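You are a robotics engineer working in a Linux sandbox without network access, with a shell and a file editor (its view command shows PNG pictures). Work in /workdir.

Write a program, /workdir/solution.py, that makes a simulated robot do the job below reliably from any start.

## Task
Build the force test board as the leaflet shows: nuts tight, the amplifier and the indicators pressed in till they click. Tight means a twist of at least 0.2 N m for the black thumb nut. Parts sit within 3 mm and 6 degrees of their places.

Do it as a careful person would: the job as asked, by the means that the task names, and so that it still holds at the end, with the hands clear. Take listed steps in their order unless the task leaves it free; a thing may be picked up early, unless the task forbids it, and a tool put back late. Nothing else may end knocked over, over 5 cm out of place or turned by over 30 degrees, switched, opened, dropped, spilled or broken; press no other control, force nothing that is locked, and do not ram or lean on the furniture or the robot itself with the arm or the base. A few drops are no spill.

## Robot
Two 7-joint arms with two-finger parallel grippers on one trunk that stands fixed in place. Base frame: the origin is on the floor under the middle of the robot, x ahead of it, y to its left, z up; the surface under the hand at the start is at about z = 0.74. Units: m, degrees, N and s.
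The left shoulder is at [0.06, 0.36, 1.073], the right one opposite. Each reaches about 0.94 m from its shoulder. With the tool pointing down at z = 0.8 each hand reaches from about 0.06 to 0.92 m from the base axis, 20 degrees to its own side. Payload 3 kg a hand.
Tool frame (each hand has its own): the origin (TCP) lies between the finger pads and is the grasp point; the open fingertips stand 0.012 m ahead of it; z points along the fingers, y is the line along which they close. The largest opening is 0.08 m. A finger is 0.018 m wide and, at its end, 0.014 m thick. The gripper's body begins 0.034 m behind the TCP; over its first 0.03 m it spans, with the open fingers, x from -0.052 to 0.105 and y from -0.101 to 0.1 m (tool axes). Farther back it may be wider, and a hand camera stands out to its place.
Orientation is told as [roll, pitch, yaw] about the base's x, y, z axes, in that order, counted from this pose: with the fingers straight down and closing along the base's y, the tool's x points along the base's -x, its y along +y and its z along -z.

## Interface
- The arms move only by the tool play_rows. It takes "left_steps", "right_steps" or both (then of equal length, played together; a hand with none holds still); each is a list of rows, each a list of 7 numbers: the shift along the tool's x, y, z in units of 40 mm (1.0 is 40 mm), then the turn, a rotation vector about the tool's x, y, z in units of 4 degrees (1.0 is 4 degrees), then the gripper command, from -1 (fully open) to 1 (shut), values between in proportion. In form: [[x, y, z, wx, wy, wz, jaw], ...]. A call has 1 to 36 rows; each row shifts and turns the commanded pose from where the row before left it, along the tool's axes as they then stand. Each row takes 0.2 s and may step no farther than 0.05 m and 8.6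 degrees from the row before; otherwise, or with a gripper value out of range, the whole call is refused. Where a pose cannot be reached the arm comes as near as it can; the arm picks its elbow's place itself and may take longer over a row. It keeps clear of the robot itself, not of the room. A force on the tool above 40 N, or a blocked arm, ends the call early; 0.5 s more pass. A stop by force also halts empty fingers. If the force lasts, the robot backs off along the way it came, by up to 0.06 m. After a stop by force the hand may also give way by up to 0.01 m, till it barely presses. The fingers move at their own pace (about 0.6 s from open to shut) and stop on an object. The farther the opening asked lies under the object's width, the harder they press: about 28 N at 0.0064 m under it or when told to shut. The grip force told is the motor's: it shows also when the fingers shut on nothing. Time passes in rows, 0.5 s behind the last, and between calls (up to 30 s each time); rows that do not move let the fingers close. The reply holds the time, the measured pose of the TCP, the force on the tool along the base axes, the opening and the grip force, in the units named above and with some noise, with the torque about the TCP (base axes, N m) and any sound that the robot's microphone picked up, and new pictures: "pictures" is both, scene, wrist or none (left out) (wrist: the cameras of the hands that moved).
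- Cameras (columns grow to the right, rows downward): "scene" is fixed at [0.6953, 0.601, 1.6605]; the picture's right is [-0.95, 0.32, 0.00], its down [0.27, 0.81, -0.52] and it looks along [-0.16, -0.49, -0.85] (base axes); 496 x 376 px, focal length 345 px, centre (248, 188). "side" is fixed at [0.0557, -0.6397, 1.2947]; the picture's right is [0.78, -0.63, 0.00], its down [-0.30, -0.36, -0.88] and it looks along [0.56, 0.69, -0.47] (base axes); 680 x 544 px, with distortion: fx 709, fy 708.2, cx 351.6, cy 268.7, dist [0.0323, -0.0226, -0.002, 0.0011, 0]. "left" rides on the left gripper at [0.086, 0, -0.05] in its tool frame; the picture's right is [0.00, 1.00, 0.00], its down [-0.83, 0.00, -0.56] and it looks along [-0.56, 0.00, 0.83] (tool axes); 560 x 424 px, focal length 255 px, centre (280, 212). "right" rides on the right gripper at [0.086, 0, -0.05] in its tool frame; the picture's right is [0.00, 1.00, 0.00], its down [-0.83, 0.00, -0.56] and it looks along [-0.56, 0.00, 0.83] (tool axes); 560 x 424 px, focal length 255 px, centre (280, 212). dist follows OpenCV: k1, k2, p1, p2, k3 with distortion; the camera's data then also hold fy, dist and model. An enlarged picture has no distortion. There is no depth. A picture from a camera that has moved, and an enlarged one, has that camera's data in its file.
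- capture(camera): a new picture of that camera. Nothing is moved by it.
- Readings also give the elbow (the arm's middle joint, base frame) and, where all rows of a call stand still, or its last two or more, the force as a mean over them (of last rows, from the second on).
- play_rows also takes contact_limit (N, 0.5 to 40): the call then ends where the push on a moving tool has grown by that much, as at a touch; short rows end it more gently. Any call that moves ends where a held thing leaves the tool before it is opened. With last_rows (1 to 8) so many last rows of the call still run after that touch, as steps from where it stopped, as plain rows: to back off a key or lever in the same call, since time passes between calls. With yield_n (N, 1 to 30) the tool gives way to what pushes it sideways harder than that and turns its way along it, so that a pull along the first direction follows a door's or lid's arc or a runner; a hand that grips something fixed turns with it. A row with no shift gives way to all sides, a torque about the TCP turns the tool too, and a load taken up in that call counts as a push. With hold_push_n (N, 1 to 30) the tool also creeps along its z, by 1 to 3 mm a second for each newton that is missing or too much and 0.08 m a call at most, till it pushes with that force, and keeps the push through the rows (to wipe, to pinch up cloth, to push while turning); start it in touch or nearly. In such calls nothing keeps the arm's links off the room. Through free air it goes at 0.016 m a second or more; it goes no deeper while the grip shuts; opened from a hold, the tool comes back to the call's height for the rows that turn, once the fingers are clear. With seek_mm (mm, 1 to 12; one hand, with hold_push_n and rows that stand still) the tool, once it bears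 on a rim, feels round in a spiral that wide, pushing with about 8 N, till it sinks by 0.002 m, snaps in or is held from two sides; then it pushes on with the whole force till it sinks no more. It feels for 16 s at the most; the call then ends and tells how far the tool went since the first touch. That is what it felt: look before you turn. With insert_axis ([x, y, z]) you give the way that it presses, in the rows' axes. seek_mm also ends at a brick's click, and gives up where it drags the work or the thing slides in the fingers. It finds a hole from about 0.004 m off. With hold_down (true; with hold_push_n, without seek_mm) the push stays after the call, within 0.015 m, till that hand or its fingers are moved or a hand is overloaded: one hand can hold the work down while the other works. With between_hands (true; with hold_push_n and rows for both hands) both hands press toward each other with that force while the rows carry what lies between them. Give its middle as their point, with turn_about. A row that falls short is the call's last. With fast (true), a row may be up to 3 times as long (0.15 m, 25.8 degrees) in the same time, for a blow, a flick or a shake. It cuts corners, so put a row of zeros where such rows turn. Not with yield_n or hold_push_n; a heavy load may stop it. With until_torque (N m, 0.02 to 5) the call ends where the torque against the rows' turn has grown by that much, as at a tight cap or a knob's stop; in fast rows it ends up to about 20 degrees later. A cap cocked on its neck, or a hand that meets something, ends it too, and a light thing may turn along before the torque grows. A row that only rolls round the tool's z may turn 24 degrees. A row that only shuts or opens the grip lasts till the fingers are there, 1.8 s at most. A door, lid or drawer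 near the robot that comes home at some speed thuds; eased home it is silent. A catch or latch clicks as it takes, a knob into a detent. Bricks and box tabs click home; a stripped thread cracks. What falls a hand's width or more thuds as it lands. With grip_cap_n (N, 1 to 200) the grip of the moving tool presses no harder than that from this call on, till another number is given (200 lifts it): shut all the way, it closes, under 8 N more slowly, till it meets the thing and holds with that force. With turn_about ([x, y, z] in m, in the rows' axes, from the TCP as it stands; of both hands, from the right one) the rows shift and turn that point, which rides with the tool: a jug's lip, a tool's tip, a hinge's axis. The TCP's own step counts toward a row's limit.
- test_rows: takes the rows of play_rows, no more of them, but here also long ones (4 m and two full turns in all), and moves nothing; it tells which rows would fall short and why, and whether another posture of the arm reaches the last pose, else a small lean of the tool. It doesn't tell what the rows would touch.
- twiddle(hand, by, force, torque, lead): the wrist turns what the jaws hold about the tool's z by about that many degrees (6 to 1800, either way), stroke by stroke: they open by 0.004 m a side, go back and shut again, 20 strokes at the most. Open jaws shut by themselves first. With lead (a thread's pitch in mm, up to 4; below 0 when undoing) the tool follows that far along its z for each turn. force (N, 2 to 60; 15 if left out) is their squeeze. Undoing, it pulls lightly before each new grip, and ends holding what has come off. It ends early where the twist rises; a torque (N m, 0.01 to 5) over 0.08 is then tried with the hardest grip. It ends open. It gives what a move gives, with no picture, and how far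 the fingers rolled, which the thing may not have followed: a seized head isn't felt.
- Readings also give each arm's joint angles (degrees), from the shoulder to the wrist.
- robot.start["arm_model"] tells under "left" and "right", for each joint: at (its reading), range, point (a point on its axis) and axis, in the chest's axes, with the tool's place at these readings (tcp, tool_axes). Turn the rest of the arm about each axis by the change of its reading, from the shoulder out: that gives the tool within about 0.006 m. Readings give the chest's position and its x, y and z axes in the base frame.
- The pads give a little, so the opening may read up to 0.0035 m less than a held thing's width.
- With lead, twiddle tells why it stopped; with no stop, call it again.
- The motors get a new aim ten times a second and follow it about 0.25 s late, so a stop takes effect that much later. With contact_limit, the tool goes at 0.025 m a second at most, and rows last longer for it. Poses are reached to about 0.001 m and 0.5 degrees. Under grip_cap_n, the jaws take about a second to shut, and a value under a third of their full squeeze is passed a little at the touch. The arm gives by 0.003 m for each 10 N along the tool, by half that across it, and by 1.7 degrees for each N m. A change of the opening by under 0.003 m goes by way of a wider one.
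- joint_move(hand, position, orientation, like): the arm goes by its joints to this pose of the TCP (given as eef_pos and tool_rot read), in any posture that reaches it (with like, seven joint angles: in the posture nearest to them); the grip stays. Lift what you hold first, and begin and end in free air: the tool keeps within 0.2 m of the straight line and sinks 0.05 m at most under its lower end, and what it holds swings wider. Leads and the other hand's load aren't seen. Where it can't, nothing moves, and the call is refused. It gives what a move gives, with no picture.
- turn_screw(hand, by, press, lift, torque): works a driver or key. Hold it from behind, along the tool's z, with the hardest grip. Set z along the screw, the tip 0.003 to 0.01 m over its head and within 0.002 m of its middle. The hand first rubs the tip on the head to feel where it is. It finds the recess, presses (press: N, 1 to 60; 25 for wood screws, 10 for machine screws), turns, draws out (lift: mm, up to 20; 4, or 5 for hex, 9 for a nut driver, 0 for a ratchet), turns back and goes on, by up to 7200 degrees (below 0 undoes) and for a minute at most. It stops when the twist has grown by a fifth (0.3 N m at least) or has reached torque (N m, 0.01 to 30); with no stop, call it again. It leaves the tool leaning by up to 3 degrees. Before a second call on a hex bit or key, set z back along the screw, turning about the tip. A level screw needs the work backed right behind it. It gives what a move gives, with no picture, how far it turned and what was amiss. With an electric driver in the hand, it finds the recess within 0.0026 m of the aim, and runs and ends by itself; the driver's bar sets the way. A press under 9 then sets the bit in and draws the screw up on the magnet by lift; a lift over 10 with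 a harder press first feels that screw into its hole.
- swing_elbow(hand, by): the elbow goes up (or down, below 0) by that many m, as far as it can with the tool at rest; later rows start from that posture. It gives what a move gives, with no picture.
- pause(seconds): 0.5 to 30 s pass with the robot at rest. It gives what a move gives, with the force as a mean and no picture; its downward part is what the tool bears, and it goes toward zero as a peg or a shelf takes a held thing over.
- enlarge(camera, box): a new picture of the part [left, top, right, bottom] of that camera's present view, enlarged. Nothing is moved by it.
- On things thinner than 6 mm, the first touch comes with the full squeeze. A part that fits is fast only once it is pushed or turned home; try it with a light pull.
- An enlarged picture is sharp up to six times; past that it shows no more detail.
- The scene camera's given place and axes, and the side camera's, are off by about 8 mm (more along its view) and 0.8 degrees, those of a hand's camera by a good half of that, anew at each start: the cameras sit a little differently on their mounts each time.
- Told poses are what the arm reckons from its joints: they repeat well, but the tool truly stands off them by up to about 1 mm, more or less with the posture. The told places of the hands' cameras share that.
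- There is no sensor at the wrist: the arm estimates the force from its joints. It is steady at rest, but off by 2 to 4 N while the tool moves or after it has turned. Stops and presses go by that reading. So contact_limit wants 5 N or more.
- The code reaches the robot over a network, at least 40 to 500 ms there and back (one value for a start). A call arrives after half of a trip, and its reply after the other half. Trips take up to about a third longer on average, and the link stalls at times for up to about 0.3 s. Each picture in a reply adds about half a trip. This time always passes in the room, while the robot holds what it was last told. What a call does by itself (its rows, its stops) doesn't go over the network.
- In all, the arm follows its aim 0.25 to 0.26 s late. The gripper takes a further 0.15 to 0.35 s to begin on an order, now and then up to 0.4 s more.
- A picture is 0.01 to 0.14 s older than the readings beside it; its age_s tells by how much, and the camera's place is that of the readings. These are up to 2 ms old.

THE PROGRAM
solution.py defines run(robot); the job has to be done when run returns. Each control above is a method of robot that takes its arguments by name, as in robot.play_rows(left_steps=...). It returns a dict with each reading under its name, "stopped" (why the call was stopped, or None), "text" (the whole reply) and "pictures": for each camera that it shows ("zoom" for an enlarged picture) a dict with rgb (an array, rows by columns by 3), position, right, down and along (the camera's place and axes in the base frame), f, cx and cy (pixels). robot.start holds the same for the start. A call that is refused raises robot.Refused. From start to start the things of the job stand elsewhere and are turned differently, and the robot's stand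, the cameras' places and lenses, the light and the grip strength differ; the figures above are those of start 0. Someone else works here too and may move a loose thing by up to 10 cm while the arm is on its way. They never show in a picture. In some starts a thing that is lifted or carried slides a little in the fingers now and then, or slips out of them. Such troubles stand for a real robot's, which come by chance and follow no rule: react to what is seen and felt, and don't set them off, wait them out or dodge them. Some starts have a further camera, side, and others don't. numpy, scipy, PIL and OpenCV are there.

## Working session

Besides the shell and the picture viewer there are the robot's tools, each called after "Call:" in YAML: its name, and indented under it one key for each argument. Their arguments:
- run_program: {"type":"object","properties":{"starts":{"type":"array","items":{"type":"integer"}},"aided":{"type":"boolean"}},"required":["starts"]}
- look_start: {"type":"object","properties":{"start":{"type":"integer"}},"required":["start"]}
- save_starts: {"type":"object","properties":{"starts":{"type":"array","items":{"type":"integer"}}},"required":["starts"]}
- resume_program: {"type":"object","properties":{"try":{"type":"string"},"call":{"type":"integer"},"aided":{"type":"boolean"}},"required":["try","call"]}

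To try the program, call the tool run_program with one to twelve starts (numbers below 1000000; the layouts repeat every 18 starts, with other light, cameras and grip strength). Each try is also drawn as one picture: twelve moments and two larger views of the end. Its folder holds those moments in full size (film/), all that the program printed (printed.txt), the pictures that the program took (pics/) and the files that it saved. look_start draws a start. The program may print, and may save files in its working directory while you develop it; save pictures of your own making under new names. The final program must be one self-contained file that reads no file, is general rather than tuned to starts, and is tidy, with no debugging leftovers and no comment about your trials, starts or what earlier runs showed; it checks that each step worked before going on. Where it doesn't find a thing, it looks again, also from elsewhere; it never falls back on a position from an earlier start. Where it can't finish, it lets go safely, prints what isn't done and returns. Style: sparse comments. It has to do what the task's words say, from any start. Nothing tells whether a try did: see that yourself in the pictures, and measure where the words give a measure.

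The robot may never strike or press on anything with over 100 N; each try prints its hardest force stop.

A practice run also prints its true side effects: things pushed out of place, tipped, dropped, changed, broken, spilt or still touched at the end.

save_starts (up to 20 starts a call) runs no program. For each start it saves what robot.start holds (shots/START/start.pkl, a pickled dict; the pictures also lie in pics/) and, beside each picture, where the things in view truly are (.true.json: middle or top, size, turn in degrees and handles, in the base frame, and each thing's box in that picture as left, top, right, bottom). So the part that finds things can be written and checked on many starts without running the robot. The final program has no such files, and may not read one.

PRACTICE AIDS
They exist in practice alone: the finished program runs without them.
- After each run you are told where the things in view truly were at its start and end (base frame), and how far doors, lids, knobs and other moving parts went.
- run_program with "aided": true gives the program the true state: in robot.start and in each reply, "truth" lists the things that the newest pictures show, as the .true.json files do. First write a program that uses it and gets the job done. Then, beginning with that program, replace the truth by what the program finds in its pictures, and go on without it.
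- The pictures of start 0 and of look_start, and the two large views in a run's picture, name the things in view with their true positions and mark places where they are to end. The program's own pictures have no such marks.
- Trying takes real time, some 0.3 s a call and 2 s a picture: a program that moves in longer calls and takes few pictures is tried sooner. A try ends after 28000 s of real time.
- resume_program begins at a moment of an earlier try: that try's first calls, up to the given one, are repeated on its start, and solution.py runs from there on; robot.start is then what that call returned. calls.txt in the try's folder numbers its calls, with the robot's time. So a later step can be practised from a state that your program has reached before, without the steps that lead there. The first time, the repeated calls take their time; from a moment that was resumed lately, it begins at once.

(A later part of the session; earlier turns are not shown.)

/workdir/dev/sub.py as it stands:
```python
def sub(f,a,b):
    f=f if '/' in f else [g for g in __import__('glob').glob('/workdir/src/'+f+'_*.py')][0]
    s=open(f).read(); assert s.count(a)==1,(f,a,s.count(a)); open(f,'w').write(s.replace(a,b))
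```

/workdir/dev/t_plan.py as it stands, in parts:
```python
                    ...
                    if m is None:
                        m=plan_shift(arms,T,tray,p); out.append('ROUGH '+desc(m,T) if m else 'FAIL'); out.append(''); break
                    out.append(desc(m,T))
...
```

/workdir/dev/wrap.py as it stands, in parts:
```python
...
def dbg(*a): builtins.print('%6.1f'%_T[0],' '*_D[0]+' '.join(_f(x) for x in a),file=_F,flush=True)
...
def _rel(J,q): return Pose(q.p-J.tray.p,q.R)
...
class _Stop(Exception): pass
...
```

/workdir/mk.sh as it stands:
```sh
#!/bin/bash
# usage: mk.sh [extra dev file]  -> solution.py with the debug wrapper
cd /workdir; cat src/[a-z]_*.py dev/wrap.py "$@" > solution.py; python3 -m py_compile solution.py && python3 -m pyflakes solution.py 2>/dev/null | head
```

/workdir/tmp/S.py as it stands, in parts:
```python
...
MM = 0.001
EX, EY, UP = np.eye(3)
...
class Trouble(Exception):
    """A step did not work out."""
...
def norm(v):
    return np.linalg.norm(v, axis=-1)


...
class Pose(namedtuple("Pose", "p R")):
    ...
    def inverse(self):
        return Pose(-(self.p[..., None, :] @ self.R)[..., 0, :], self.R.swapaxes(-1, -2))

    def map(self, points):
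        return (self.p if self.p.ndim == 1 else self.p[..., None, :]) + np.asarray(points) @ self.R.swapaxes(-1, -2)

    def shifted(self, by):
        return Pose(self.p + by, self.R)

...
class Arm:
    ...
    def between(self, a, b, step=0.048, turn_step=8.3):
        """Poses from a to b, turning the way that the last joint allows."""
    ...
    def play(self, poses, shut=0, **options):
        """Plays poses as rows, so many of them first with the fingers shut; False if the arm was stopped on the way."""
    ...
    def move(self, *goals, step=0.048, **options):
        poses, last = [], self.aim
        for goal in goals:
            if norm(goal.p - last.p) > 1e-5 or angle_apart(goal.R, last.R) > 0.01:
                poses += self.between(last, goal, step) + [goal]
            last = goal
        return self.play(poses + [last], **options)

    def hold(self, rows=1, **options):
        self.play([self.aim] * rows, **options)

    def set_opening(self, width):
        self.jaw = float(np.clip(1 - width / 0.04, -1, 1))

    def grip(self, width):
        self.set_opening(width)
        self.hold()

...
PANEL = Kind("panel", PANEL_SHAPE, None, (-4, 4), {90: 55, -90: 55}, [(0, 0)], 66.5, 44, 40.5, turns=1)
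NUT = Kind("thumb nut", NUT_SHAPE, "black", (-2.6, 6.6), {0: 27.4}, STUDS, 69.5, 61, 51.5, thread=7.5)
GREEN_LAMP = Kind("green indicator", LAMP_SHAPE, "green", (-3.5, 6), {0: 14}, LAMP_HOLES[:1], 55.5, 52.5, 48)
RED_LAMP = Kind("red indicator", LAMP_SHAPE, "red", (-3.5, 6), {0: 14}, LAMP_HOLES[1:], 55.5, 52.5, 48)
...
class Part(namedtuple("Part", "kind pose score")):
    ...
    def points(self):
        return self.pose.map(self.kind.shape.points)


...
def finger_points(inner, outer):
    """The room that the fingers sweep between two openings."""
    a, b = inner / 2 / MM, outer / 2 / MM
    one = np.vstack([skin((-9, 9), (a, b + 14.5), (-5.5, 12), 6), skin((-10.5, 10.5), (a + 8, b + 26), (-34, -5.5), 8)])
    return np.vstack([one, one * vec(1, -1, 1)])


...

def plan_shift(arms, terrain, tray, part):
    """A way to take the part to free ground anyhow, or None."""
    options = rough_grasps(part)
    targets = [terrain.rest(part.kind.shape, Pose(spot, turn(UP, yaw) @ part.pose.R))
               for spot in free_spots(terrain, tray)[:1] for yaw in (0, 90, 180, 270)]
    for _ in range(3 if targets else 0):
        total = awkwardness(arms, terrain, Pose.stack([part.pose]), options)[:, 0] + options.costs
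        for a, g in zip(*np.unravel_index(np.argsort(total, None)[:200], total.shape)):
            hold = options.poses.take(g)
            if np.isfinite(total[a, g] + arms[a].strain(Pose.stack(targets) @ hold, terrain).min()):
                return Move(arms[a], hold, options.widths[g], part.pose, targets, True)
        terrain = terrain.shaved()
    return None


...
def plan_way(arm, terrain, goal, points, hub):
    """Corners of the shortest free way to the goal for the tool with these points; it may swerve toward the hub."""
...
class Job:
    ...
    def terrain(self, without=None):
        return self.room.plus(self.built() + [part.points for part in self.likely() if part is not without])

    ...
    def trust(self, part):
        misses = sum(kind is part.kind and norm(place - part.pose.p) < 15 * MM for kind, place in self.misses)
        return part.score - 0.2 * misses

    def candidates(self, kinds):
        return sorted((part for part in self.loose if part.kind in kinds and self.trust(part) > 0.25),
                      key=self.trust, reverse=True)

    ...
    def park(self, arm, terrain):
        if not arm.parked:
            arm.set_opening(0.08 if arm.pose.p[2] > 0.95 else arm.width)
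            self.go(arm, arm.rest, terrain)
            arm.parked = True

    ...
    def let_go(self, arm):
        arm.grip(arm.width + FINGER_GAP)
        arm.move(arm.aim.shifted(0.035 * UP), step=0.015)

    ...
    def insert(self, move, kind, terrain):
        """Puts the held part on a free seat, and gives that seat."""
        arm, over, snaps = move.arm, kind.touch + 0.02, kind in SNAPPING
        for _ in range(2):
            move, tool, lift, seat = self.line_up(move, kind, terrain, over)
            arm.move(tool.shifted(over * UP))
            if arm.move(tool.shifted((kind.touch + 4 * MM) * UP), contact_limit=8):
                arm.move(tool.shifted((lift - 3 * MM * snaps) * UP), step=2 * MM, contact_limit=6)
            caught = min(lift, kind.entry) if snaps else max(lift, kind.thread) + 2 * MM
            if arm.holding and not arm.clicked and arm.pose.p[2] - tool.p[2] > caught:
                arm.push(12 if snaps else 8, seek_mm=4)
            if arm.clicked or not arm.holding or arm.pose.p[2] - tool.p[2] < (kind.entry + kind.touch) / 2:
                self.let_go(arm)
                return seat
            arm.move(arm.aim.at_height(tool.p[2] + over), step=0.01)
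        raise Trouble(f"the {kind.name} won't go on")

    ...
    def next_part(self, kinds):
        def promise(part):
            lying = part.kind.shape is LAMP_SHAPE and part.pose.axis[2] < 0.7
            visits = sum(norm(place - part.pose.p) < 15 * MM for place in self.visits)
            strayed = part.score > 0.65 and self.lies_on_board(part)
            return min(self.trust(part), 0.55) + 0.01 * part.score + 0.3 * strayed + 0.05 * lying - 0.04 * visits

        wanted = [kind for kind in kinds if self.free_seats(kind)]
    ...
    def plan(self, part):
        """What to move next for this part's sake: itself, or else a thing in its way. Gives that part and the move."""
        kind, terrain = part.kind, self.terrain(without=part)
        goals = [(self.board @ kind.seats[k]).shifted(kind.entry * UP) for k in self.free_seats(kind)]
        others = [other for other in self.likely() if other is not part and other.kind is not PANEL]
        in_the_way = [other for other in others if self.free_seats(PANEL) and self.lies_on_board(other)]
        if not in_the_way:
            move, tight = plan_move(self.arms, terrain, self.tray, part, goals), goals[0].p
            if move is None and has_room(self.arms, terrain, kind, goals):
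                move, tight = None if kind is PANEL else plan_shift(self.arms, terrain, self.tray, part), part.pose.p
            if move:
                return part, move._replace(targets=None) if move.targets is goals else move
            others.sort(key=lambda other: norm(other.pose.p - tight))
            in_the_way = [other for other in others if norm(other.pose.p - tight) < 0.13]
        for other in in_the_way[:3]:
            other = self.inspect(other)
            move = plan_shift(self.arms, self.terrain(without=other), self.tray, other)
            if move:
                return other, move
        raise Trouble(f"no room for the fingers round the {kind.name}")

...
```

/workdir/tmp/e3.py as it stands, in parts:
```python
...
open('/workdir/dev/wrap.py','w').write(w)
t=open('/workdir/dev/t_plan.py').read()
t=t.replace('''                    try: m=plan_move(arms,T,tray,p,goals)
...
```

```bash
cd /workdir && python3 - <<'EOF'
import sys; sys.path.insert(0,'dev')
from sub import sub
sub('f','''def plan_shift(arms, terrain, tray, part):
    """A way to take the part to free ground anyhow, or None."""''','''def plan_shift(arms, terrain, tray, part, shaves):
    """A way to take the part to free ground anyhow, or None; the margins may be shaved so many times for it."""''')
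sub('f','for _ in range(3 if targets else 0):','for _ in range(1 + shaves if targets else 0):')
sub('g','''    def candidates(self, kinds):
''','''    def visits_to(self, part):
        return sum(norm(place - part.pose.p) < 15 * MM for place in self.visits)

    def candidates(self, kinds):
''')
sub('g','''            visits = sum(norm(place - part.pose.p) < 15 * MM for place in self.visits)
''','')
sub('g','''            return min(self.trust(part), 0.55) + 0.01 * part.score + 0.3 * strayed + 0.05 * lying - 0.04 * visits
''','''            return (min(self.trust(part), 0.55) + 0.01 * part.score + 0.3 * strayed + 0.05 * lying
                    - 0.04 * self.visits_to(part))
''')
sub('g','''        kind, terrain = part.kind, self.terrain(without=part)
        goals =''','''        kind, terrain, shaves = part.kind, self.terrain(without=part), 1 + min(self.visits_to(part), 3)
        goals =''')
sub('g','''                move, tight = None if kind is PANEL else plan_shift(self.arms, terrain, self.tray, part), part.pose.p
''','''                move = None if kind is PANEL else plan_shift(self.arms, terrain, self.tray, part, shaves)
                tight = part.pose.p
''')
sub('g','self.terrain(without=other), self.tray, other)','self.terrain(without=other), self.tray, other, shaves)')
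sub('g','''(kind.entry + kind.touch) / 2:
                self.let_go(arm)
''','''(kind.entry + kind.touch) / 2:
                if snaps:
                    arm.move(arm.pose.shifted(0.5 * MM * UP))  # fingertips that bear on the panel catch as they open
                self.let_go(arm)
''')
sub('dev/t_plan.py','plan_shift(arms,T,tray,p)','plan_shift(arms,T,tray,p,3)')
EOF
cat > dev/drop.py <<'EOF'

# practice only: opens the fingers in mid carry, to test the recovery
_CAP=2100
_rng=np.random.default_rng(int(time.time()*1e6)%2**32+os.getpid())
_MODE='panel' if _rng.random()<PANEL_SHARE else 'small'
_DROPS=[]; _carry=Job.carry
def _carry2(J,move,kind,terrain,pose):
    arm=move.arm; goal=pose@move.hold
    want=(kind is PANEL and not _DROPS) if _MODE=='panel' else (kind is not PANEL and len(_DROPS)<6 and _rng.random()<(0.4 if kind in (NUT,RED_LAMP,GREEN_LAMP) else 0.25))
    if want and arm.holding and norm(goal.p-arm.aim.p)>0.05:
        J.park(J.arms[arm is J.arms[0]],terrain)
        way=plan_way(arm,terrain,goal,np.vstack([finger_points(arm.width,arm.width),move.hold.inverse().map(kind.shape.points[::3])]),J.tray.p-0.05*EX)
        poses=[]; last=arm.aim
        for g in way: poses+=arm.between(last,g)+[g]; last=g
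        k=int(_rng.integers(max(0,len(poses)//4-1),max(1,len(poses)-1)))
        arm.set_opening(arm.width+0.012); arm.play(poses[:k+4],shut=k); arm.grip(0); _DROPS.append(kind)
        dbg('TESTDROP',kind,k,len(poses),_rel(J,poses[min(k+2,len(poses)-1)]).p)
        raise Trouble('test drop')
    return _carry(J,move,kind,terrain,pose)
Job.carry=_carry2
_complete=Job.complete
def _complete2(J,steps):
    _complete(J,steps)
    if _MODE=='panel' and PANEL in steps[-1]: dbg('PANEL OK'); raise _Stop()
Job.complete=_complete2
EOF
echo "PANEL_SHARE=0.45" > tmp/k.py; ./mk.sh tmp/k.py dev/drop.py; awk 'length>120' src/*.py
```

```text
(no output)
```

Call:
run_program:
  starts: [73,74,75,76,77,79,81,83,85,86,87,88]

```text
start 73: the program ran to its end; ended at 511 s after 246 calls; force stops 0; side effects: none; picture: runs/025_start73/film.png
truly, at the start (base frame, m): rubber damper middle [0.698, 0.269, 0.755], turned -19.0 degrees; load cell middle [0.731, 0.491, 0.758], turned -139.0 degrees; brass spacer middle [0.658, 0.396, 0.754], turned -132.0 degrees; rubber damper middle [0.548, 0.148, 0.752], turned -77.0 degrees; load cell middle [0.831, 0.355, 0.753], turned 47.0 degrees; brass spacer middle [0.856, 0.498, 0.744], turned -6.0 degrees; white lamp panel middle [0.765, 0.105, 0.766], turned -90.0 degrees; black thumb nut middle [0.809, -0.183, 0.757], turned 115.0 degrees; black thumb nut middle [0.588, -0.197, 0.757], turned 121.0 degrees; green amplifier middle [0.692, -0.317, 0.752], turned -138.0 degrees; red indicator middle [0.537, -0.264, 0.751], turned -119.0 degrees; red indicator middle [0.586, -0.34, 0.747], turned 179.0 degrees; green indicator middle [0.563, -0.033, 0.761], turned -30.0 degrees; red indicator middle [0.827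, 0.16, 0.747], turned -91.0 degrees; red indicator middle [0.797, -0.326, 0.751], turned -127.0 degrees; force board base middle [0.64, 0.105, 0.786], turned -90.0 degrees
truly, at the end (base frame, m): rubber damper middle [0.698, 0.269, 0.755], turned -19.0 degrees; load cell middle [0.731, 0.491, 0.758], turned -139.0 degrees; brass spacer middle [0.658, 0.396, 0.754], turned -132.0 degrees; rubber damper middle [0.548, 0.148, 0.752], turned -77.0 degrees; load cell middle [0.831, 0.355, 0.753], turned 47.0 degrees; brass spacer middle [0.856, 0.498, 0.744], turned -6.0 degrees; white lamp panel middle [0.765, 0.105, 0.766], turned -90.0 degrees; black thumb nut middle [0.809, -0.183, 0.757], turned 115.0 degrees; black thumb nut middle [0.588, -0.197, 0.757], turned 121.0 degrees; green amplifier middle [0.637, -0.37, 0.752], turned -138.0 degrees; red indicator middle [0.537, -0.264, 0.751], turned -119.0 degrees; red indicator middle [0.48, -0.014, 0.747], turned -176.0 degrees; green indicator middle [0.563, -0.033, 0.761], turned -30.0 degrees; red indicator middle [0.827, 0.16, 0.747], turned -91.0 degrees; red indicator middle [0.797, -0.326, 0.751], turned -127.0 degrees
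Stopped: gave up on the amplifier. Not done: amplifier, rubber damper, rubber damper, load cell, load cell, brass spacer, brass spacer, panel, thumb nut, thumb nut, green indicator, red indicator, red indicator, red indicator, red indicator.

start 74: the program ran to its end; ended at 522 s after 263 calls; force stops 0; side effects: none; picture: runs/025_start74/film.png
truly, at the start (base frame, m): rubber damper middle [0.512, 0.27, 0.745], turned -45.0 degrees; load cell middle [0.804, 0.139, 0.758], turned -104.0 degrees; brass spacer middle [0.478, 0.207, 0.744], turned 5.0 degrees; rubber damper middle [0.686, 0.189, 0.755], turned -75.0 degrees; load cell middle [0.833, 0.233, 0.748], turned -167.0 degrees; brass spacer middle [0.59, 0.043, 0.754], turned -149.0 degrees; white lamp panel middle [0.765, -0.145, 0.766], turned -90.0 degrees; black thumb nut middle [0.826, -0.164, 0.749], turned 152.0 degrees; black thumb nut middle [0.568, -0.542, 0.752], turned 158.0 degrees; green amplifier middle [0.545, -0.462, 0.758], turned 132.0 degrees; red indicator middle [0.499, -0.359, 0.747], turned -95.0 degrees; red indicator middle [0.674, -0.593, 0.747], turned -165.0 degrees; green indicator middle [0.577, -0.238, 0.761], turned -56.0 degrees; red indicator middle [0.689, -0.417, 0.761], turned -116.0 degrees; red indicator middle [0.831, -0.228, 0.751], turned 149.0 degrees; force board base middle [0.64, -0.145, 0.786], turned -90.0 degrees
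truly, at the end (base frame, m): rubber damper middle [0.64, -0.24, 0.767], turned 110.0 degrees; load cell middle [0.639, -0.05, 0.78], turned -95.0 degrees; brass spacer middle [0.641, -0.24, 0.792], turned 82.0 degrees; rubber damper middle [0.64, -0.049, 0.767], turned -105.0 degrees; load cell middle [0.64, -0.24, 0.78], turned 163.0 degrees; brass spacer middle [0.64, -0.049, 0.792], turned -138.0 degrees; white lamp panel middle [0.64, -0.144, 0.801], turned -90.0 degrees; black thumb nut middle [0.826, -0.164, 0.749], turned 152.0 degrees; black thumb nut middle [0.568, -0.542, 0.752], turned 158.0 degrees; green amplifier middle [0.64, -0.145, 0.776], turned 90.0 degrees; red indicator middle [0.499, -0.359, 0.747], turned -95.0 degrees; red indicator middle [0.674, -0.593, 0.747], turned -165.0 degrees; green indicator middle [0.577, -0.238, 0.761], turned -56.0 degrees; red indicator middle [0.689, -0.417, 0.761], turned -116.0 degrees; red indicator middle [0.831, -0.228, 0.751], turned 149.0 degrees; force board base middle [0.64, -0.145, 0.786], turned -90.0 degrees
TIME CAP

start 75: the program ran to its end; ended at 908 s after 490 calls; force stops 0; side effects: none; picture: runs/025_start75/film.png
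truly, at the start (base frame, m): rubber damper middle [0.542, 0.353, 0.751], turned -178.0 degrees; load cell middle [0.631, 0.294, 0.758], turned 14.0 degrees; brass spacer middle [0.673, 0.364, 0.754], turned -108.0 degrees; rubber damper middle [0.784, 0.39, 0.755], turned -151.0 degrees; load cell middle [0.537, 0.09, 0.748], turned 38.0 degrees; brass spacer middle [0.76, 0.453, 0.75], turned 135.0 degrees; white lamp panel middle [0.765, 0.055, 0.766], turned -90.0 degrees; black thumb nut middle [0.78, -0.268, 0.757], turned 80.0 degrees; black thumb nut middle [0.809, -0.331, 0.757], turned 65.0 degrees; green amplifier middle [0.589, -0.178, 0.762], turned -86.0 degrees; red indicator middle [0.713, -0.04, 0.761], turned 146.0 degrees; red indicator middle [0.693, -0.223, 0.761], turned -143.0 degrees; green indicator middle [0.672, -0.162, 0.761], turned -99.0 degrees; red indicator middle [0.702, -0.003, 0.761], turned 176.0 degrees; red indicator middle [0.827, -0.179, 0.751], turned -136.0 degrees; force board base middle [0.64, 0.055, 0.786], turned -90.0 degrees
truly, at the end (base frame, m): rubber damper middle [0.64, -0.042, 0.767], turned -118.0 degrees; load cell middle [0.64, -0.042, 0.78], turned -7.0 degrees; brass spacer middle [0.641, 0.148, 0.792], turned -115.0 degrees; rubber damper middle [0.641, 0.149, 0.767], turned 165.0 degrees; load cell middle [0.641, 0.149, 0.78], turned 45.0 degrees; brass spacer middle [0.64, -0.041, 0.792], turned 127.0 degrees; white lamp panel middle [0.641, 0.053, 0.801], turned -91.0 degrees; black thumb nut middle [0.64, -0.041, 0.812], turned 51.0 degrees; black thumb nut middle [0.694, 0.006, 0.757], turned 78.0 degrees; green amplifier middle [0.64, 0.054, 0.776], turned 89.0 degrees; red indicator middle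 [0.713, -0.04, 0.761], turned 146.0 degrees; red indicator middle [0.693, -0.223, 0.761], turned -143.0 degrees; green indicator middle [0.672, -0.162, 0.761], turned -99.0 degrees; red indicator middle [0.735, -0.037, 0.757], turned -137.0 degrees; red indicator middle [0.827, -0.179, 0.751], turned -136.0 degrees
Stopped: gave up on the thumb nut. Not done: thumb nut, green indicator, red indicator, red indicator, red indicator, red indicator.

start 76: the program ran to its end; ended at 1354 s after 610 calls; force stops 0; side effects: none; picture: runs/025_start76/film.png
truly, at the start (base frame, m): rubber damper middle [0.581, 0.217, 0.755], turned -99.0 degrees; load cell middle [0.746, 0.451, 0.756], turned -25.0 degrees; brass spacer middle [0.811, 0.387, 0.754], turned -81.0 degrees; rubber damper middle [0.765, 0.304, 0.755], turned -147.0 degrees; load cell middle [0.579, 0.277, 0.758], turned 170.0 degrees; brass spacer middle [0.597, 0.499, 0.744], turned 104.0 degrees; white lamp panel middle [0.765, 0.055, 0.766], turned -90.0 degrees; black thumb nut middle [0.855, -0.249, 0.747], turned 130.0 degrees; black thumb nut middle [0.71, -0.157, 0.757], turned 146.0 degrees; green amplifier middle [0.639, -0.37, 0.752], turned -167.0 degrees; red indicator middle [0.825, 0.06, 0.751], turned 145.0 degrees; red indicator middle [0.697, -0.213, 0.761], turned 146.0 degrees; green indicator middle [0.557, -0.111, 0.761], turned -156.0 degrees; red indicator middle [0.449, 0.081, 0.747], turned -91.0 degrees; red indicator middle [0.499, -0.321, 0.747], turned 86.0 degrees; force board base middle [0.64, 0.055, 0.786], turned -90.0 degrees
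truly, at the end (base frame, m): rubber damper middle [0.639, -0.038, 0.767], turned -112.0 degrees; load cell middle [0.64, -0.038, 0.78], turned -75.0 degrees; brass spacer middle [0.641, 0.151, 0.792], turned -74.0 degrees; rubber damper middle [0.641, 0.15, 0.767], turned -130.0 degrees; load cell middle [0.641, 0.151, 0.78], turned -178.0 degrees; brass spacer middle [0.639, -0.038, 0.792], turned 64.0 degrees; white lamp panel middle [0.641, 0.056, 0.801], turned -91.0 degrees; black thumb nut middle [0.641, 0.151, 0.812], turned 110.0 degrees; black thumb nut middle [0.639, -0.039, 0.812], turned 122.0 degrees; green amplifier middle [0.64, 0.056, 0.776], turned -90.0 degrees; red indicator middle [0.628, 0.002, 0.809], turned 57.0 degrees; red indicator middle [0.653, 0.083, 0.809], turned 176.0 degrees; green indicator middle [0.629, 0.056, 0.809], turned -105.0 degrees; red indicator middle [0.652, 0.029, 0.809], turned 127.0 degrees; red indicator middle [0.629, 0.11, 0.809], turned -59.0 degrees
The board is built.

start 77: the program ran to its end; ended at 1492 s after 671 calls; force stops 0; side effects: none; picture: runs/025_start77/film.png
truly, at the start (base frame, m): rubber damper middle [0.74, 0.418, 0.755], turned 97.0 degrees; load cell middle [0.64, 0.601, 0.756], turned -152.0 degrees; brass spacer middle [0.819, 0.632, 0.744], turned 30.0 degrees; rubber damper middle [0.568, 0.287, 0.755], turned 91.0 degrees; load cell middle [0.55, 0.451, 0.756], turned -92.0 degrees; brass spacer middle [0.725, 0.198, 0.754], turned -168.0 degrees; white lamp panel middle [0.765, 0.205, 0.766], turned -90.0 degrees; black thumb nut middle [0.531, 0.103, 0.747], turned 44.0 degrees; black thumb nut middle [0.851, -0.178, 0.747], turned 144.0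 degrees; green amplifier middle [0.596, 0.027, 0.762], turned -117.0 degrees; red indicator middle [0.644, -0.235, 0.751], turned 21.0 degrees; red indicator middle [0.596, -0.154, 0.761], turned 172.0 degrees; green indicator middle [0.713, -0.001, 0.761], turned 27.0 degrees; red indicator middle [0.76, -0.108, 0.761], turned -102.0 degrees; red indicator middle [0.609, -0.199, 0.751], turned 46.0 degrees; force board base middle [0.64, 0.205, 0.786], turned -90.0 degrees
truly, at the end (base frame, m): rubber damper middle [0.641, 0.3, 0.767], turned 103.0 degrees; load cell middle [0.64, 0.111, 0.78], turned 169.0 degrees; brass spacer middle [0.641, 0.301, 0.792], turned 79.0 degrees; rubber damper middle [0.64, 0.111, 0.767], turned 64.0 degrees; load cell middle [0.641, 0.301, 0.78], turned -78.0 degrees; brass spacer middle [0.64, 0.111, 0.792], turned -169.0 degrees; white lamp panel middle [0.64, 0.205, 0.801], turned -91.0 degrees; black thumb nut middle [0.639, 0.111, 0.812], turned 29.0 degrees; black thumb nut middle [0.641, 0.301, 0.812], turned 168.0 degrees; green amplifier middle [0.64, 0.206, 0.776], turned -91.0 degrees; red indicator middle [0.652, 0.178, 0.809], turned 173.0 degrees; red indicator middle [0.653, 0.232, 0.809], turned 138.0 degrees; green indicator middle [0.628, 0.205, 0.809], turned 38.0 degrees; red indicator middle [0.628, 0.151, 0.809], turned -87.0 degrees; red indicator middle [0.629, 0.259, 0.809], turned 137.0 degrees
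The board is built.

start 79: the program ran to its end; ended at 1423 s after 648 calls; force stops 0; side effects: none; picture: runs/025_start79/film.png
truly, at the start (base frame, m): rubber damper middle [0.564, 0.523, 0.755], turned 165.0 degrees; load cell middle [0.637, 0.403, 0.758], turned 132.0 degrees; brass spacer middle [0.494, 0.359, 0.752], turned -93.0 degrees; rubber damper middle [0.494, 0.422, 0.751], turned 129.0 degrees; load cell middle [0.721, 0.54, 0.758], turned -23.0 degrees; brass spacer middle [0.839, 0.502, 0.744], turned 105.0 degrees; white lamp panel middle [0.715, 0.155, 0.766], turned -90.0 degrees; black thumb nut middle [0.614, -0.227, 0.757], turned 90.0 degrees; black thumb nut middle [0.517, -0.122, 0.757], turned -131.0 degrees; green amplifier middle [0.758, -0.064, 0.758], turned -1.0 degrees; red indicator middle [0.627, -0.069, 0.761], turned -134.0 degrees; red indicator middle [0.784, -0.138, 0.751], turned 130.0 degrees; green indicator middle [0.78, 0.007, 0.747], turned 143.0 degrees; red indicator middle [0.724, -0.249, 0.751], turned 18.0 degrees; red indicator middle [0.635, -0.279, 0.751], turned 46.0 degrees; force board base middle [0.59, 0.155, 0.786], turned -90.0 degrees
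truly, at the end (base frame, m): rubber damper middle [0.59, 0.06, 0.767], turned 103.0 degrees; load cell middle [0.589, 0.06, 0.78], turned 89.0 degrees; brass spacer middle [0.591, 0.25, 0.792], turned 116.0 degrees; rubber damper middle [0.591, 0.25, 0.767], turned 142.0 degrees; load cell middle [0.591, 0.25, 0.78], turned -54.0 degrees; brass spacer middle [0.59, 0.06, 0.792], turned -27.0 degrees; white lamp panel middle [0.59, 0.155, 0.801], turned -90.0 degrees; black thumb nut middle [0.591, 0.25, 0.812], turned 18.0 degrees; black thumb nut middle [0.589, 0.06, 0.812], turned -171.0 degrees; green amplifier middle [0.59, 0.155, 0.776], turned 89.0 degrees; red indicator middle [0.602, 0.128, 0.809], turned -118.0 degrees; red indicator middle [0.578, 0.101, 0.809], turned -141.0 degrees; green indicator middle [0.578, 0.155, 0.809], turned 87.0 degrees; red indicator middle [0.579, 0.209, 0.809], turned -60.0 degrees; red indicator middle [0.603, 0.182, 0.809], turned -168.0 degrees
The board is built.

start 81: the program ran to its end; ended at 820 s after 372 calls; force stops 0; side effects: none; picture: runs/025_start81/film.png
truly, at the start (base frame, m): rubber damper middle [0.479, 0.346, 0.745], turned 70.0 degrees; load cell middle [0.764, 0.344, 0.758], turned 40.0 degrees; brass spacer middle [0.463, 0.22, 0.744], turned -7.0 degrees; rubber damper middle [0.687, 0.449, 0.754], turned 74.0 degrees; load cell middle [0.761, 0.44, 0.758], turned -85.0 degrees; brass spacer middle [0.604, 0.331, 0.754], turned 83.0 degrees; white lamp panel middle [0.715, 0.055, 0.766], turned -90.0 degrees; black thumb nut middle [0.494, -0.314, 0.75], turned -24.0 degrees; black thumb nut middle [0.645, -0.179, 0.757], turned 149.0 degrees; green amplifier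 middle [0.478, -0.188, 0.752], turned 47.0 degrees; red indicator middle [0.492, 0.078, 0.751], turned 162.0 degrees; red indicator middle [0.609, -0.128, 0.761], turned 19.0 degrees; green indicator middle [0.584, -0.33, 0.761], turned 156.0 degrees; red indicator middle [0.551, -0.168, 0.761], turned -99.0 degrees; red indicator middle [0.586, -0.296, 0.761], turned 40.0 degrees; force board base middle [0.59, 0.055, 0.786], turned -90.0 degrees
truly, at the end (base frame, m): rubber damper middle [0.59, 0.15, 0.767], turned 72.0 degrees; load cell middle [0.589, 0.15, 0.78], turned 11.0 degrees; brass spacer middle [0.59, -0.04, 0.792], turned 0.0 degrees; rubber damper middle [0.59, -0.04, 0.767], turned 30.0 degrees; load cell middle [0.589, -0.04, 0.78], turned -56.0 degrees; brass spacer middle [0.59, 0.15, 0.792], turned 68.0 degrees; white lamp panel middle [0.651, 0.054, 0.761], turned -90.0 degrees; black thumb nut middle [0.494, -0.314, 0.749], turned -24.0 degrees; black thumb nut middle [0.645, -0.179, 0.757], turned 149.0 degrees; green amplifier middle [0.59, 0.055, 0.776], turned 90.0 degrees; red indicator middle [0.492, 0.078, 0.751], turned 162.0 degrees; red indicator middle [0.609, -0.128, 0.761], turned 19.0 degrees; green indicator middle [0.584, -0.33, 0.761], turned 156.0 degrees; red indicator middle [0.551, -0.168, 0.761], turned -99.0 degrees; red indicator middle [0.586, -0.296, 0.761], turned 40.0 degrees
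Stopped: gave up on the panel. Not done: panel, thumb nut, thumb nut, green indicator, red indicator, red indicator, red indicator, red indicator.

start 83: the program ran to its end; ended at 566 s after 268 calls; force stops 0; side effects: none; picture: runs/025_start83/film.png
truly, at the start (base frame, m): rubber damper middle [0.775, 0.372, 0.751], turned 5.0 degrees; load cell middle [0.562, 0.486, 0.758], turned 68.0 degrees; brass spacer middle [0.647, 0.391, 0.754], turned 172.0 degrees; rubber damper middle [0.743, 0.307, 0.755], turned -105.0 degrees; load cell middle [0.516, 0.377, 0.758], turned 75.0 degrees; brass spacer middle [0.666, 0.458, 0.754], turned -179.0 degrees; white lamp panel middle [0.715, 0.105, 0.766], turned -90.0 degrees; black thumb nut middle [0.773, -0.187, 0.752], turned -165.0 degrees; black thumb nut middle [0.755, -0.083, 0.757], turned -141.0 degrees; green amplifier middle [0.489, -0.277, 0.755], turned -62.0 degrees; red indicator middle [0.608, -0.156, 0.761], turned -88.0 degrees; red indicator middle [0.523, -0.063, 0.761], turned -133.0 degrees; green indicator middle [0.575, -0.306, 0.751], turned -63.0 degrees; red indicator middle [0.523, 0.009, 0.761], turned 175.0 degrees; red indicator middle [0.783, -0.24, 0.751], turned 113.0 degrees; force board base middle [0.59, 0.105, 0.786], turned -90.0 degrees
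truly, at the end (base frame, m): rubber damper middle [0.589, 0.201, 0.767], turned -101.0 degrees; load cell middle [0.589, 0.201, 0.78], turned 56.0 degrees; brass spacer middle [0.589, 0.2, 0.792], turned 147.0 degrees; rubber damper middle [0.59, 0.011, 0.767], turned -103.0 degrees; load cell middle [0.59, 0.01, 0.78], turned 52.0 degrees; brass spacer middle [0.59, 0.011, 0.792], turned 165.0 degrees; white lamp panel middle [0.59, 0.106, 0.801], turned -90.0 degrees; black thumb nut middle [0.773, -0.187, 0.752], turned -165.0 degrees; black thumb nut middle [0.755, -0.083, 0.757], turned -141.0 degrees; green amplifier middle [0.589, 0.105, 0.776], turned -90.0 degrees; red indicator middle [0.608, -0.156, 0.761], turned -88.0 degrees; red indicator middle [0.523, -0.063, 0.761], turned -133.0 degrees; green indicator middle [0.575, -0.306, 0.751], turned -63.0 degrees; red indicator middle [0.523, 0.009, 0.761], turned 175.0 degrees; red indicator middle [0.783, -0.24, 0.751], turned 113.0 degrees; force board base middle [0.589, 0.105, 0.786], turned -90.0 degrees
TIME CAP

start 85: the program ran to its end; ended at 1223 s after 596 calls; force stops 0; side effects: none; picture: runs/025_start85/film.png
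truly, at the start (base frame, m): rubber damper middle [0.511, 0.355, 0.755], turned -180.0 degrees; load cell middle [0.631, 0.622, 0.748], turned -54.0 degrees; brass spacer middle [0.703, 0.564, 0.754], turned -85.0 degrees; rubber damper middle [0.519, 0.423, 0.755], turned -31.0 degrees; load cell middle [0.761, 0.533, 0.758], turned 72.0 degrees; brass spacer middle [0.659, 0.314, 0.754], turned 72.0 degrees; white lamp panel middle [0.715, 0.205, 0.766], turned -90.0 degrees; black thumb nut middle [0.781, -0.051, 0.747], turned 82.0 degrees; black thumb nut middle [0.663, -0.222, 0.747], turned 23.0 degrees; green amplifier middle [0.477, 0.26, 0.752], turned 22.0 degrees; red indicator middle [0.653, -0.061, 0.761], turned -51.0 degrees; red indicator middle [0.59, -0.232, 0.751], turned 106.0 degrees; green indicator middle [0.538, -0.161, 0.761], turned 135.0 degrees; red indicator middle [0.506, 0.0, 0.761], turned 3.0 degrees; red indicator middle [0.522, -0.213, 0.751], turned -21.0 degrees; force board base middle [0.59, 0.205, 0.786], turned -90.0 degrees
truly, at the end (base frame, m): rubber damper middle [0.59, 0.301, 0.767], turned 168.0 degrees; load cell middle [0.591, 0.301, 0.78], turned -38.0 degrees; brass spacer middle [0.59, 0.111, 0.792], turned -114.0 degrees; rubber damper middle [0.59, 0.111, 0.767], turned -22.0 degrees; load cell middle [0.59, 0.111, 0.78], turned 67.0 degrees; brass spacer middle [0.59, 0.301, 0.792], turned 70.0 degrees; white lamp panel middle [0.591, 0.206, 0.801], turned -90.0 degrees; black thumb nut middle [0.591, 0.301, 0.812], turned 137.0 degrees; black thumb nut middle [0.589, 0.111, 0.812], turned 48.0 degrees; green amplifier middle [0.591, 0.204, 0.782], turned -90.0 degrees; red indicator middle [0.602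, 0.179, 0.809], turned -64.0 degrees; red indicator middle [0.603, 0.233, 0.809], turned -128.0 degrees; green indicator middle [0.579, 0.206, 0.809], turned -133.0 degrees; red indicator middle [0.579, 0.26, 0.809], turned -96.0 degrees; red indicator middle [0.578, 0.152, 0.809], turned -25.0 degrees
The board is built.

start 86: the program ran to its end; ended at 1249 s after 626 calls; force stops 0; side effects: none; picture: runs/025_start86/film.png
truly, at the start (base frame, m): rubber damper middle [0.512, -0.016, 0.745], turned 76.0 degrees; load cell middle [0.581, 0.447, 0.758], turned 130.0 degrees; brass spacer middle [0.831, 0.433, 0.744], turned -15.0 degrees; rubber damper middle [0.671, 0.385, 0.755], turned 154.0 degrees; load cell middle [0.536, 0.272, 0.748], turned 71.0 degrees; brass spacer middle [0.67, 0.472, 0.754], turned 103.0 degrees; white lamp panel middle [0.765, 0.105, 0.766], turned -90.0 degrees; black thumb nut middle [0.539, 0.122, 0.747], turned -143.0 degrees; black thumb nut middle [0.639, -0.336, 0.747], turned 86.0 degrees; green amplifier middle [0.548, -0.298, 0.752], turned 133.0 degrees; red indicator middle [0.689, -0.252, 0.761], turned 149.0 degrees; red indicator middle [0.712, 0.045, 0.761], turned -9.0 degrees; green indicator middle [0.691, -0.334, 0.751], turned -177.0 degrees; red indicator middle [0.829, -0.239, 0.751], turned 10.0 degrees; red indicator middle [0.797, -0.264, 0.761], turned -2.0 degrees; force board base middle [0.64, 0.105, 0.786], turned -90.0 degrees
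truly, at the end (base frame, m): rubber damper middle [0.639, 0.01, 0.767], turned 85.0 degrees; load cell middle [0.64, 0.199, 0.78], turned 144.0 degrees; brass spacer middle [0.639, 0.01, 0.792], turned 70.0 degrees; rubber damper middle [0.64, 0.2, 0.767], turned 176.0 degrees; load cell middle [0.639, 0.009, 0.78], turned 62.0 degrees; brass spacer middle [0.641, 0.2, 0.792], turned 70.0 degrees; white lamp panel middle [0.64, 0.105, 0.801], turned -91.0 degrees; black thumb nut middle [0.64, 0.2, 0.812], turned 178.0 degrees; black thumb nut middle [0.639, 0.01, 0.812], turned 112.0 degrees; green amplifier middle [0.64, 0.105, 0.776], turned -89.0 degrees; red indicator middle [0.627, 0.051, 0.809], turned 121.0 degrees; red indicator middle [0.652, 0.132, 0.809], turned -13.0 degrees; green indicator middle [0.628, 0.105, 0.809], turned -110.0 degrees; red indicator middle [0.651, 0.078, 0.809], turned 10.0 degrees; red indicator middle [0.628, 0.159, 0.809], turned -11.0 degrees
The board is built.

start 87: the program ran to its end; ended at 1323 s after 605 calls; force stops 0; side effects: none; picture: runs/025_start87/film.png
truly, at the start (base frame, m): rubber damper middle [0.624, 0.27, 0.755], turned -70.0 degrees; load cell middle [0.487, 0.295, 0.753], turned 88.0 degrees; brass spacer middle [0.807, 0.378, 0.744], turned -74.0 degrees; rubber damper middle [0.501, 0.15, 0.753], turned -12.0 degrees; load cell middle [0.779, 0.438, 0.753], turned -167.0 degrees; brass spacer middle [0.726, 0.413, 0.754], turned -36.0 degrees; white lamp panel middle [0.715, 0.105, 0.766], turned -90.0 degrees; black thumb nut middle [0.731, -0.088, 0.757], turned 161.0 degrees; black thumb nut middle [0.677, -0.282, 0.757], turned 20.0 degrees; green amplifier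 middle [0.504, -0.07, 0.757], turned 12.0 degrees; red indicator middle [0.483, -0.124, 0.751], turned -91.0 degrees; red indicator middle [0.524, -0.125, 0.761], turned -145.0 degrees; green indicator middle [0.677, -0.327, 0.751], turned -175.0 degrees; red indicator middle [0.78, 0.05, 0.751], turned -9.0 degrees; red indicator middle [0.814, -0.129, 0.751], turned -108.0 degrees; force board base middle [0.59, 0.105, 0.786], turned -90.0 degrees
truly, at the end (base frame, m): rubber damper middle [0.59, 0.201, 0.767], turned 115.0 degrees; load cell middle [0.59, 0.201, 0.78], turned 87.0 degrees; brass spacer middle [0.589, 0.012, 0.792], turned -67.0 degrees; rubber damper middle [0.589, 0.011, 0.767], turned -7.0 degrees; load cell middle [0.589, 0.011, 0.78], turned -145.0 degrees; brass spacer middle [0.59, 0.202, 0.792], turned -67.0 degrees; white lamp panel middle [0.59, 0.106, 0.801], turned -91.0 degrees; black thumb nut middle [0.589, 0.011, 0.812], turned 142.0 degrees; black thumb nut middle [0.59, 0.201, 0.812], turned 63.0 degrees; green amplifier middle [0.589, 0.106, 0.776], turned 89.0 degrees; red indicator middle [0.577, 0.053, 0.809], turned 166.0 degrees; red indicator middle [0.601, 0.079, 0.809], turned -156.0 degrees; red indicator middle [0.578, 0.161, 0.809], turned 76.0 degrees; red indicator middle [0.602, 0.133, 0.809], turned -58.0 degrees
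The board is built.

start 88: the program ran to its end; ended at 871 s after 385 calls; force stops 0; side effects: none; picture: runs/025_start88/film.png
truly, at the start (base frame, m): rubber damper middle [0.476, 0.303, 0.745], turned -3.0 degrees; load cell middle [0.594, 0.396, 0.758], turned -84.0 degrees; brass spacer middle [0.64, 0.467, 0.754], turned 37.0 degrees; rubber damper middle [0.706, 0.342, 0.755], turned -14.0 degrees; load cell middle [0.792, 0.411, 0.748], turned -21.0 degrees; brass spacer middle [0.775, 0.21, 0.75], turned 72.0 degrees; white lamp panel middle [0.715, 0.105, 0.766], turned -90.0 degrees; black thumb nut middle [0.543, -0.322, 0.747], turned 46.0 degrees; black thumb nut middle [0.518, 0.018, 0.757], turned -44.0 degrees; green amplifier middle [0.569, -0.263, 0.762], turned 150.0 degrees; red indicator middle [0.615, -0.334, 0.751], turned -34.0 degrees; red indicator middle [0.521, -0.062, 0.761], turned -177.0 degrees; green indicator middle [0.777, -0.072, 0.751], turned 10.0 degrees; red indicator middle [0.639, -0.111, 0.761], turned 143.0 degrees; red indicator middle [0.486, 0.079, 0.751], turned -22.0 degrees; force board base middle [0.59, 0.105, 0.786], turned -90.0 degrees
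truly, at the end (base frame, m): rubber damper middle [0.59, 0.201, 0.767], turned 1.0 degrees; load cell middle [0.59, 0.2, 0.78], turned -92.0 degrees; brass spacer middle [0.59, 0.01, 0.792], turned -74.0 degrees; rubber damper middle [0.59, 0.01, 0.767], turned -11.0 degrees; load cell middle [0.589, 0.01, 0.78], turned -26.0 degrees; brass spacer middle [0.589, 0.2, 0.792], turned -22.0 degrees; white lamp panel middle [0.662, 0.104, 0.758], turned -90.0 degrees; black thumb nut middle [0.543, -0.322, 0.747], turned 46.0 degrees; black thumb nut middle [0.518, 0.018, 0.757], turned -44.0 degrees; green amplifier middle [0.59, 0.105, 0.776], turned -90.0 degrees; red indicator middle [0.615, -0.334, 0.751], turned -34.0 degrees; red indicator middle [0.521, -0.062, 0.761], turned -177.0 degrees; green indicator middle [0.777, -0.072, 0.751], turned 10.0 degrees; red indicator middle [0.639, -0.111, 0.761], turned 143.0 degrees; red indicator middle [0.486, 0.079, 0.751], turned -22.0 degrees
Stopped: gave up on the panel. Not done: panel, thumb nut, thumb nut, green indicator, red indicator, red indicator, red indicator, red indicator.
```

```bash
cd /workdir
for d in runs/025_start*; do echo $d snaps $(grep -c "heard:.*snap" $d/log.txt) pops $(grep -c "heard:.*pop" $d/log.txt) drops $(grep TESTDROP $d/log.txt | awk '{print $4}' | tr '\n' ' '); done; grep -E "leant|blocked|CRASH|WRAPERR|passed its" runs/025_start*/log.txt | cut -c1-200; echo; awk '$1>100 && $1<260' runs/025_start85/log.txt | cut -c1-200; grep -n "pop" runs/025_start85/log.txt | cut -c1-200
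```

```text
runs/025_start73 snaps 0 pops 0 drops
runs/025_start74 snaps 1 pops 0 drops 1
runs/025_start75 snaps 1 pops 0 drops 2 nut nut nut
runs/025_start76 snaps 6 pops 0 drops 5 spacer indicator indicator indicator indicator
runs/025_start77 snaps 6 pops 0 drops cell nut indicator indicator indicator indicator
runs/025_start79 snaps 6 pops 0 drops nut indicator indicator indicator indicator indicator
runs/025_start81 snaps 1 pops 0 drops 4
runs/025_start83 snaps 1 pops 0 drops 6
runs/025_start85 snaps 5 pops 0 drops 7 nut indicator indicator indicator
runs/025_start86 snaps 6 pops 0 drops 25 15 12 damper damper nut
runs/025_start87 snaps 6 pops 0 drops damper damper cell cell spacer spacer
runs/025_start88 snaps 1 pops 0 drops 2

 113.7 INSPECT amplifier ([-112.0 54.6 -10.7] t26 h114 y112) s0.62 -> amplifier ([-113.4 54.3 -8.9] t32 h114 y112) s0.67 green indicator ([-130.6 57.1 -13.3] t90 h-155 y18) s0.30 [25, 26] 
 117.7 INSPECT rubber damper ([-8.8 4.1 11.3] t99 h179 y179) s0.55 -> rubber damper ([-11.4 -7.8 20.7] t80 h0 y-180) s0.30 thumb nut ([-7.7 11.5 6.7] t64 h-0 y180) s0.30 [27, 28] the rubber damper isn
 117.7 PRINT trying again: the rubber damper isn't where it was seen
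 124.1 stock [29, 30, 31] panp 124,0 t0 1.00; indr 63,-266 t0 0.85; indr 1,-438 t12 0.82; damr -79,150 t0 0.76; indg -51,-366 t0 0.76; damr -71,218 t0 0.75; spab 69,109 t0 0.74; indr -83,-205 t16 0.70
 134.1 INSPECT amplifier ([-113.4 54.3 -8.9] t32 h114 y112) s0.67 -> amplifier ([-113.5 54.5 -8.6] t35 h113 y112) s0.70 green indicator ([-115.1 50.5 -10.4] t62 h-79 y101) s0.18 [32, 33] 
 134.1  plan left w52 pitch53 at [-9.2 -0.0 12.9] tilt18 yaw-67  to None strain 0.0 crowd 1.5
 146.2  pick pic[34] s0.68 d[0.5 -0.5 0.0] 0.3deg w51.4 g28 
 150.8 TESTDROP amplifier 7 16 [-28.0 15.9 86.5]
 150.8  lined test drop
 150.8 PRINT trying again: test drop
 160.3 stock [35, 36, 37] panp 124,0 t0 1.00; indr 63,-266 t0 0.85; spab 68,109 t0 0.83; indr 1,-438 t12 0.82; damr -79,150 t0 0.79; indg -51,-366 t0 0.76; damr -71,218 t0 0.75; indr -84,-208 t19 0.75
 178.5 INSPECT amplifier ([-100.7 -36.1 -2.8] t166 h1 y-35) s0.73 -> amplifier ([-99.4 -35.6 -8.7] t11 h-176 y146) s0.72 green indicator ([-94.6 -35.1 -0.8] t54 h-22 y158) s0.11 [38, 39] 
 178.5  plan left w30 pitch20 at [-5.4 0.0 12.8] tilt28 yaw-122  to None strain 0.4 crowd 0.0
 190.7  pick pic[40] s0.62 d[0.5 0.4 -0.0] 0.2deg w29.5 g28 
 193.0  hand pic41 s0.57 s0.64 moved [-0.1 -0.1 0.6] 1.4deg
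 193.0  board pic[41] s0.61 d[-0.7 -0.2 -0.2] 0.0deg [-0.7 -0.2 -0.2] 0.01
 193.0  lined [590.5 206.7 790.5] tilt19 yaw-90 lift 0.5 i 0
 198.3    > l [590.4 206.2 790.3] F [0.7, -0.4, 0.5] w29.5 stopped in row 8 (left hand): TOUCH
 199.6  let go [590.5 206.4 790.3] w29.5 click False
 204.5  board pic[42] s0.64 d[0.0 -1.2 -0.1] 0.2deg [-0.7 -0.3 -0.1] 0.20
 204.5  gauge amplifier 0 pic[42] s0.63 d[-0.7 -0.2 -1.0] 0.3deg h -1.0
 204.5  press
 208.5    > l [589.9 205.9 800.6] F [0.7, -0.1, 0.0] w0.0 stopped in row 8 (left hand): TOUCH
 215.5  board pic[43] s0.65 d[0.3 -2.0 -0.1] 0.0deg [-0.5 -0.7 -0.1] 0.23
 215.5  gauge amplifier 0 pic[43] s0.49 d[-0.2 -0.1 -1.0] 0.3deg h -1.0
 215.5  press
 218.9    > l [590.7 204.7 800.6] F [0.3, 0.0, 2.2] w0.0 stopped in row 9 (left hand): TOUCH
 225.9  board pic[44] s0.70 d[0.1 -2.0 -0.0] 0.1deg [-0.4 0.3 -0.2] 0.17
 225.9  gauge amplifier 0 pic[44] s0.48 d[-0.2 -0.8 -0.3] 0.3deg h -0.3
 225.9 DONE amplifier 0 
 231.2 INSPECT rubber damper ([-79.8 150.3 -5.7] t0 h139 y-11) s0.79 -> rubber damper ([-79.6 150.3 -5.7] t0 h-126 y57) s0.86 thumb nut ([-79.6 150.3 -8.3] t0 h13 y176) s0.25 [45, 46] 
 231.2  plan left w38 pitch10 at [0.0 -0.0 12.0] tilt10 yaw-33  to None strain 0.2 crowd 0.2
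 243.6  pick pic[47] s0.82 d[-0.4 0.2 -0.0] 0.0deg w36.5 g28 
 246.4  hand pic48 s0.46 s0.50 s0.49 moved [-0.4 -0.0 -0.3] 1.0deg
 246.4  board pic[48] s0.66 d[0.2 -0.1 0.1] 0.1deg [-0.2 0.2 -0.1] 0.27
 246.4  lined [591.5 300.1 778.8] tilt9 yaw-45 lift 19.5 i 1
 255.4  let go [590.9 300.5 797.1] w36.5 click False
```

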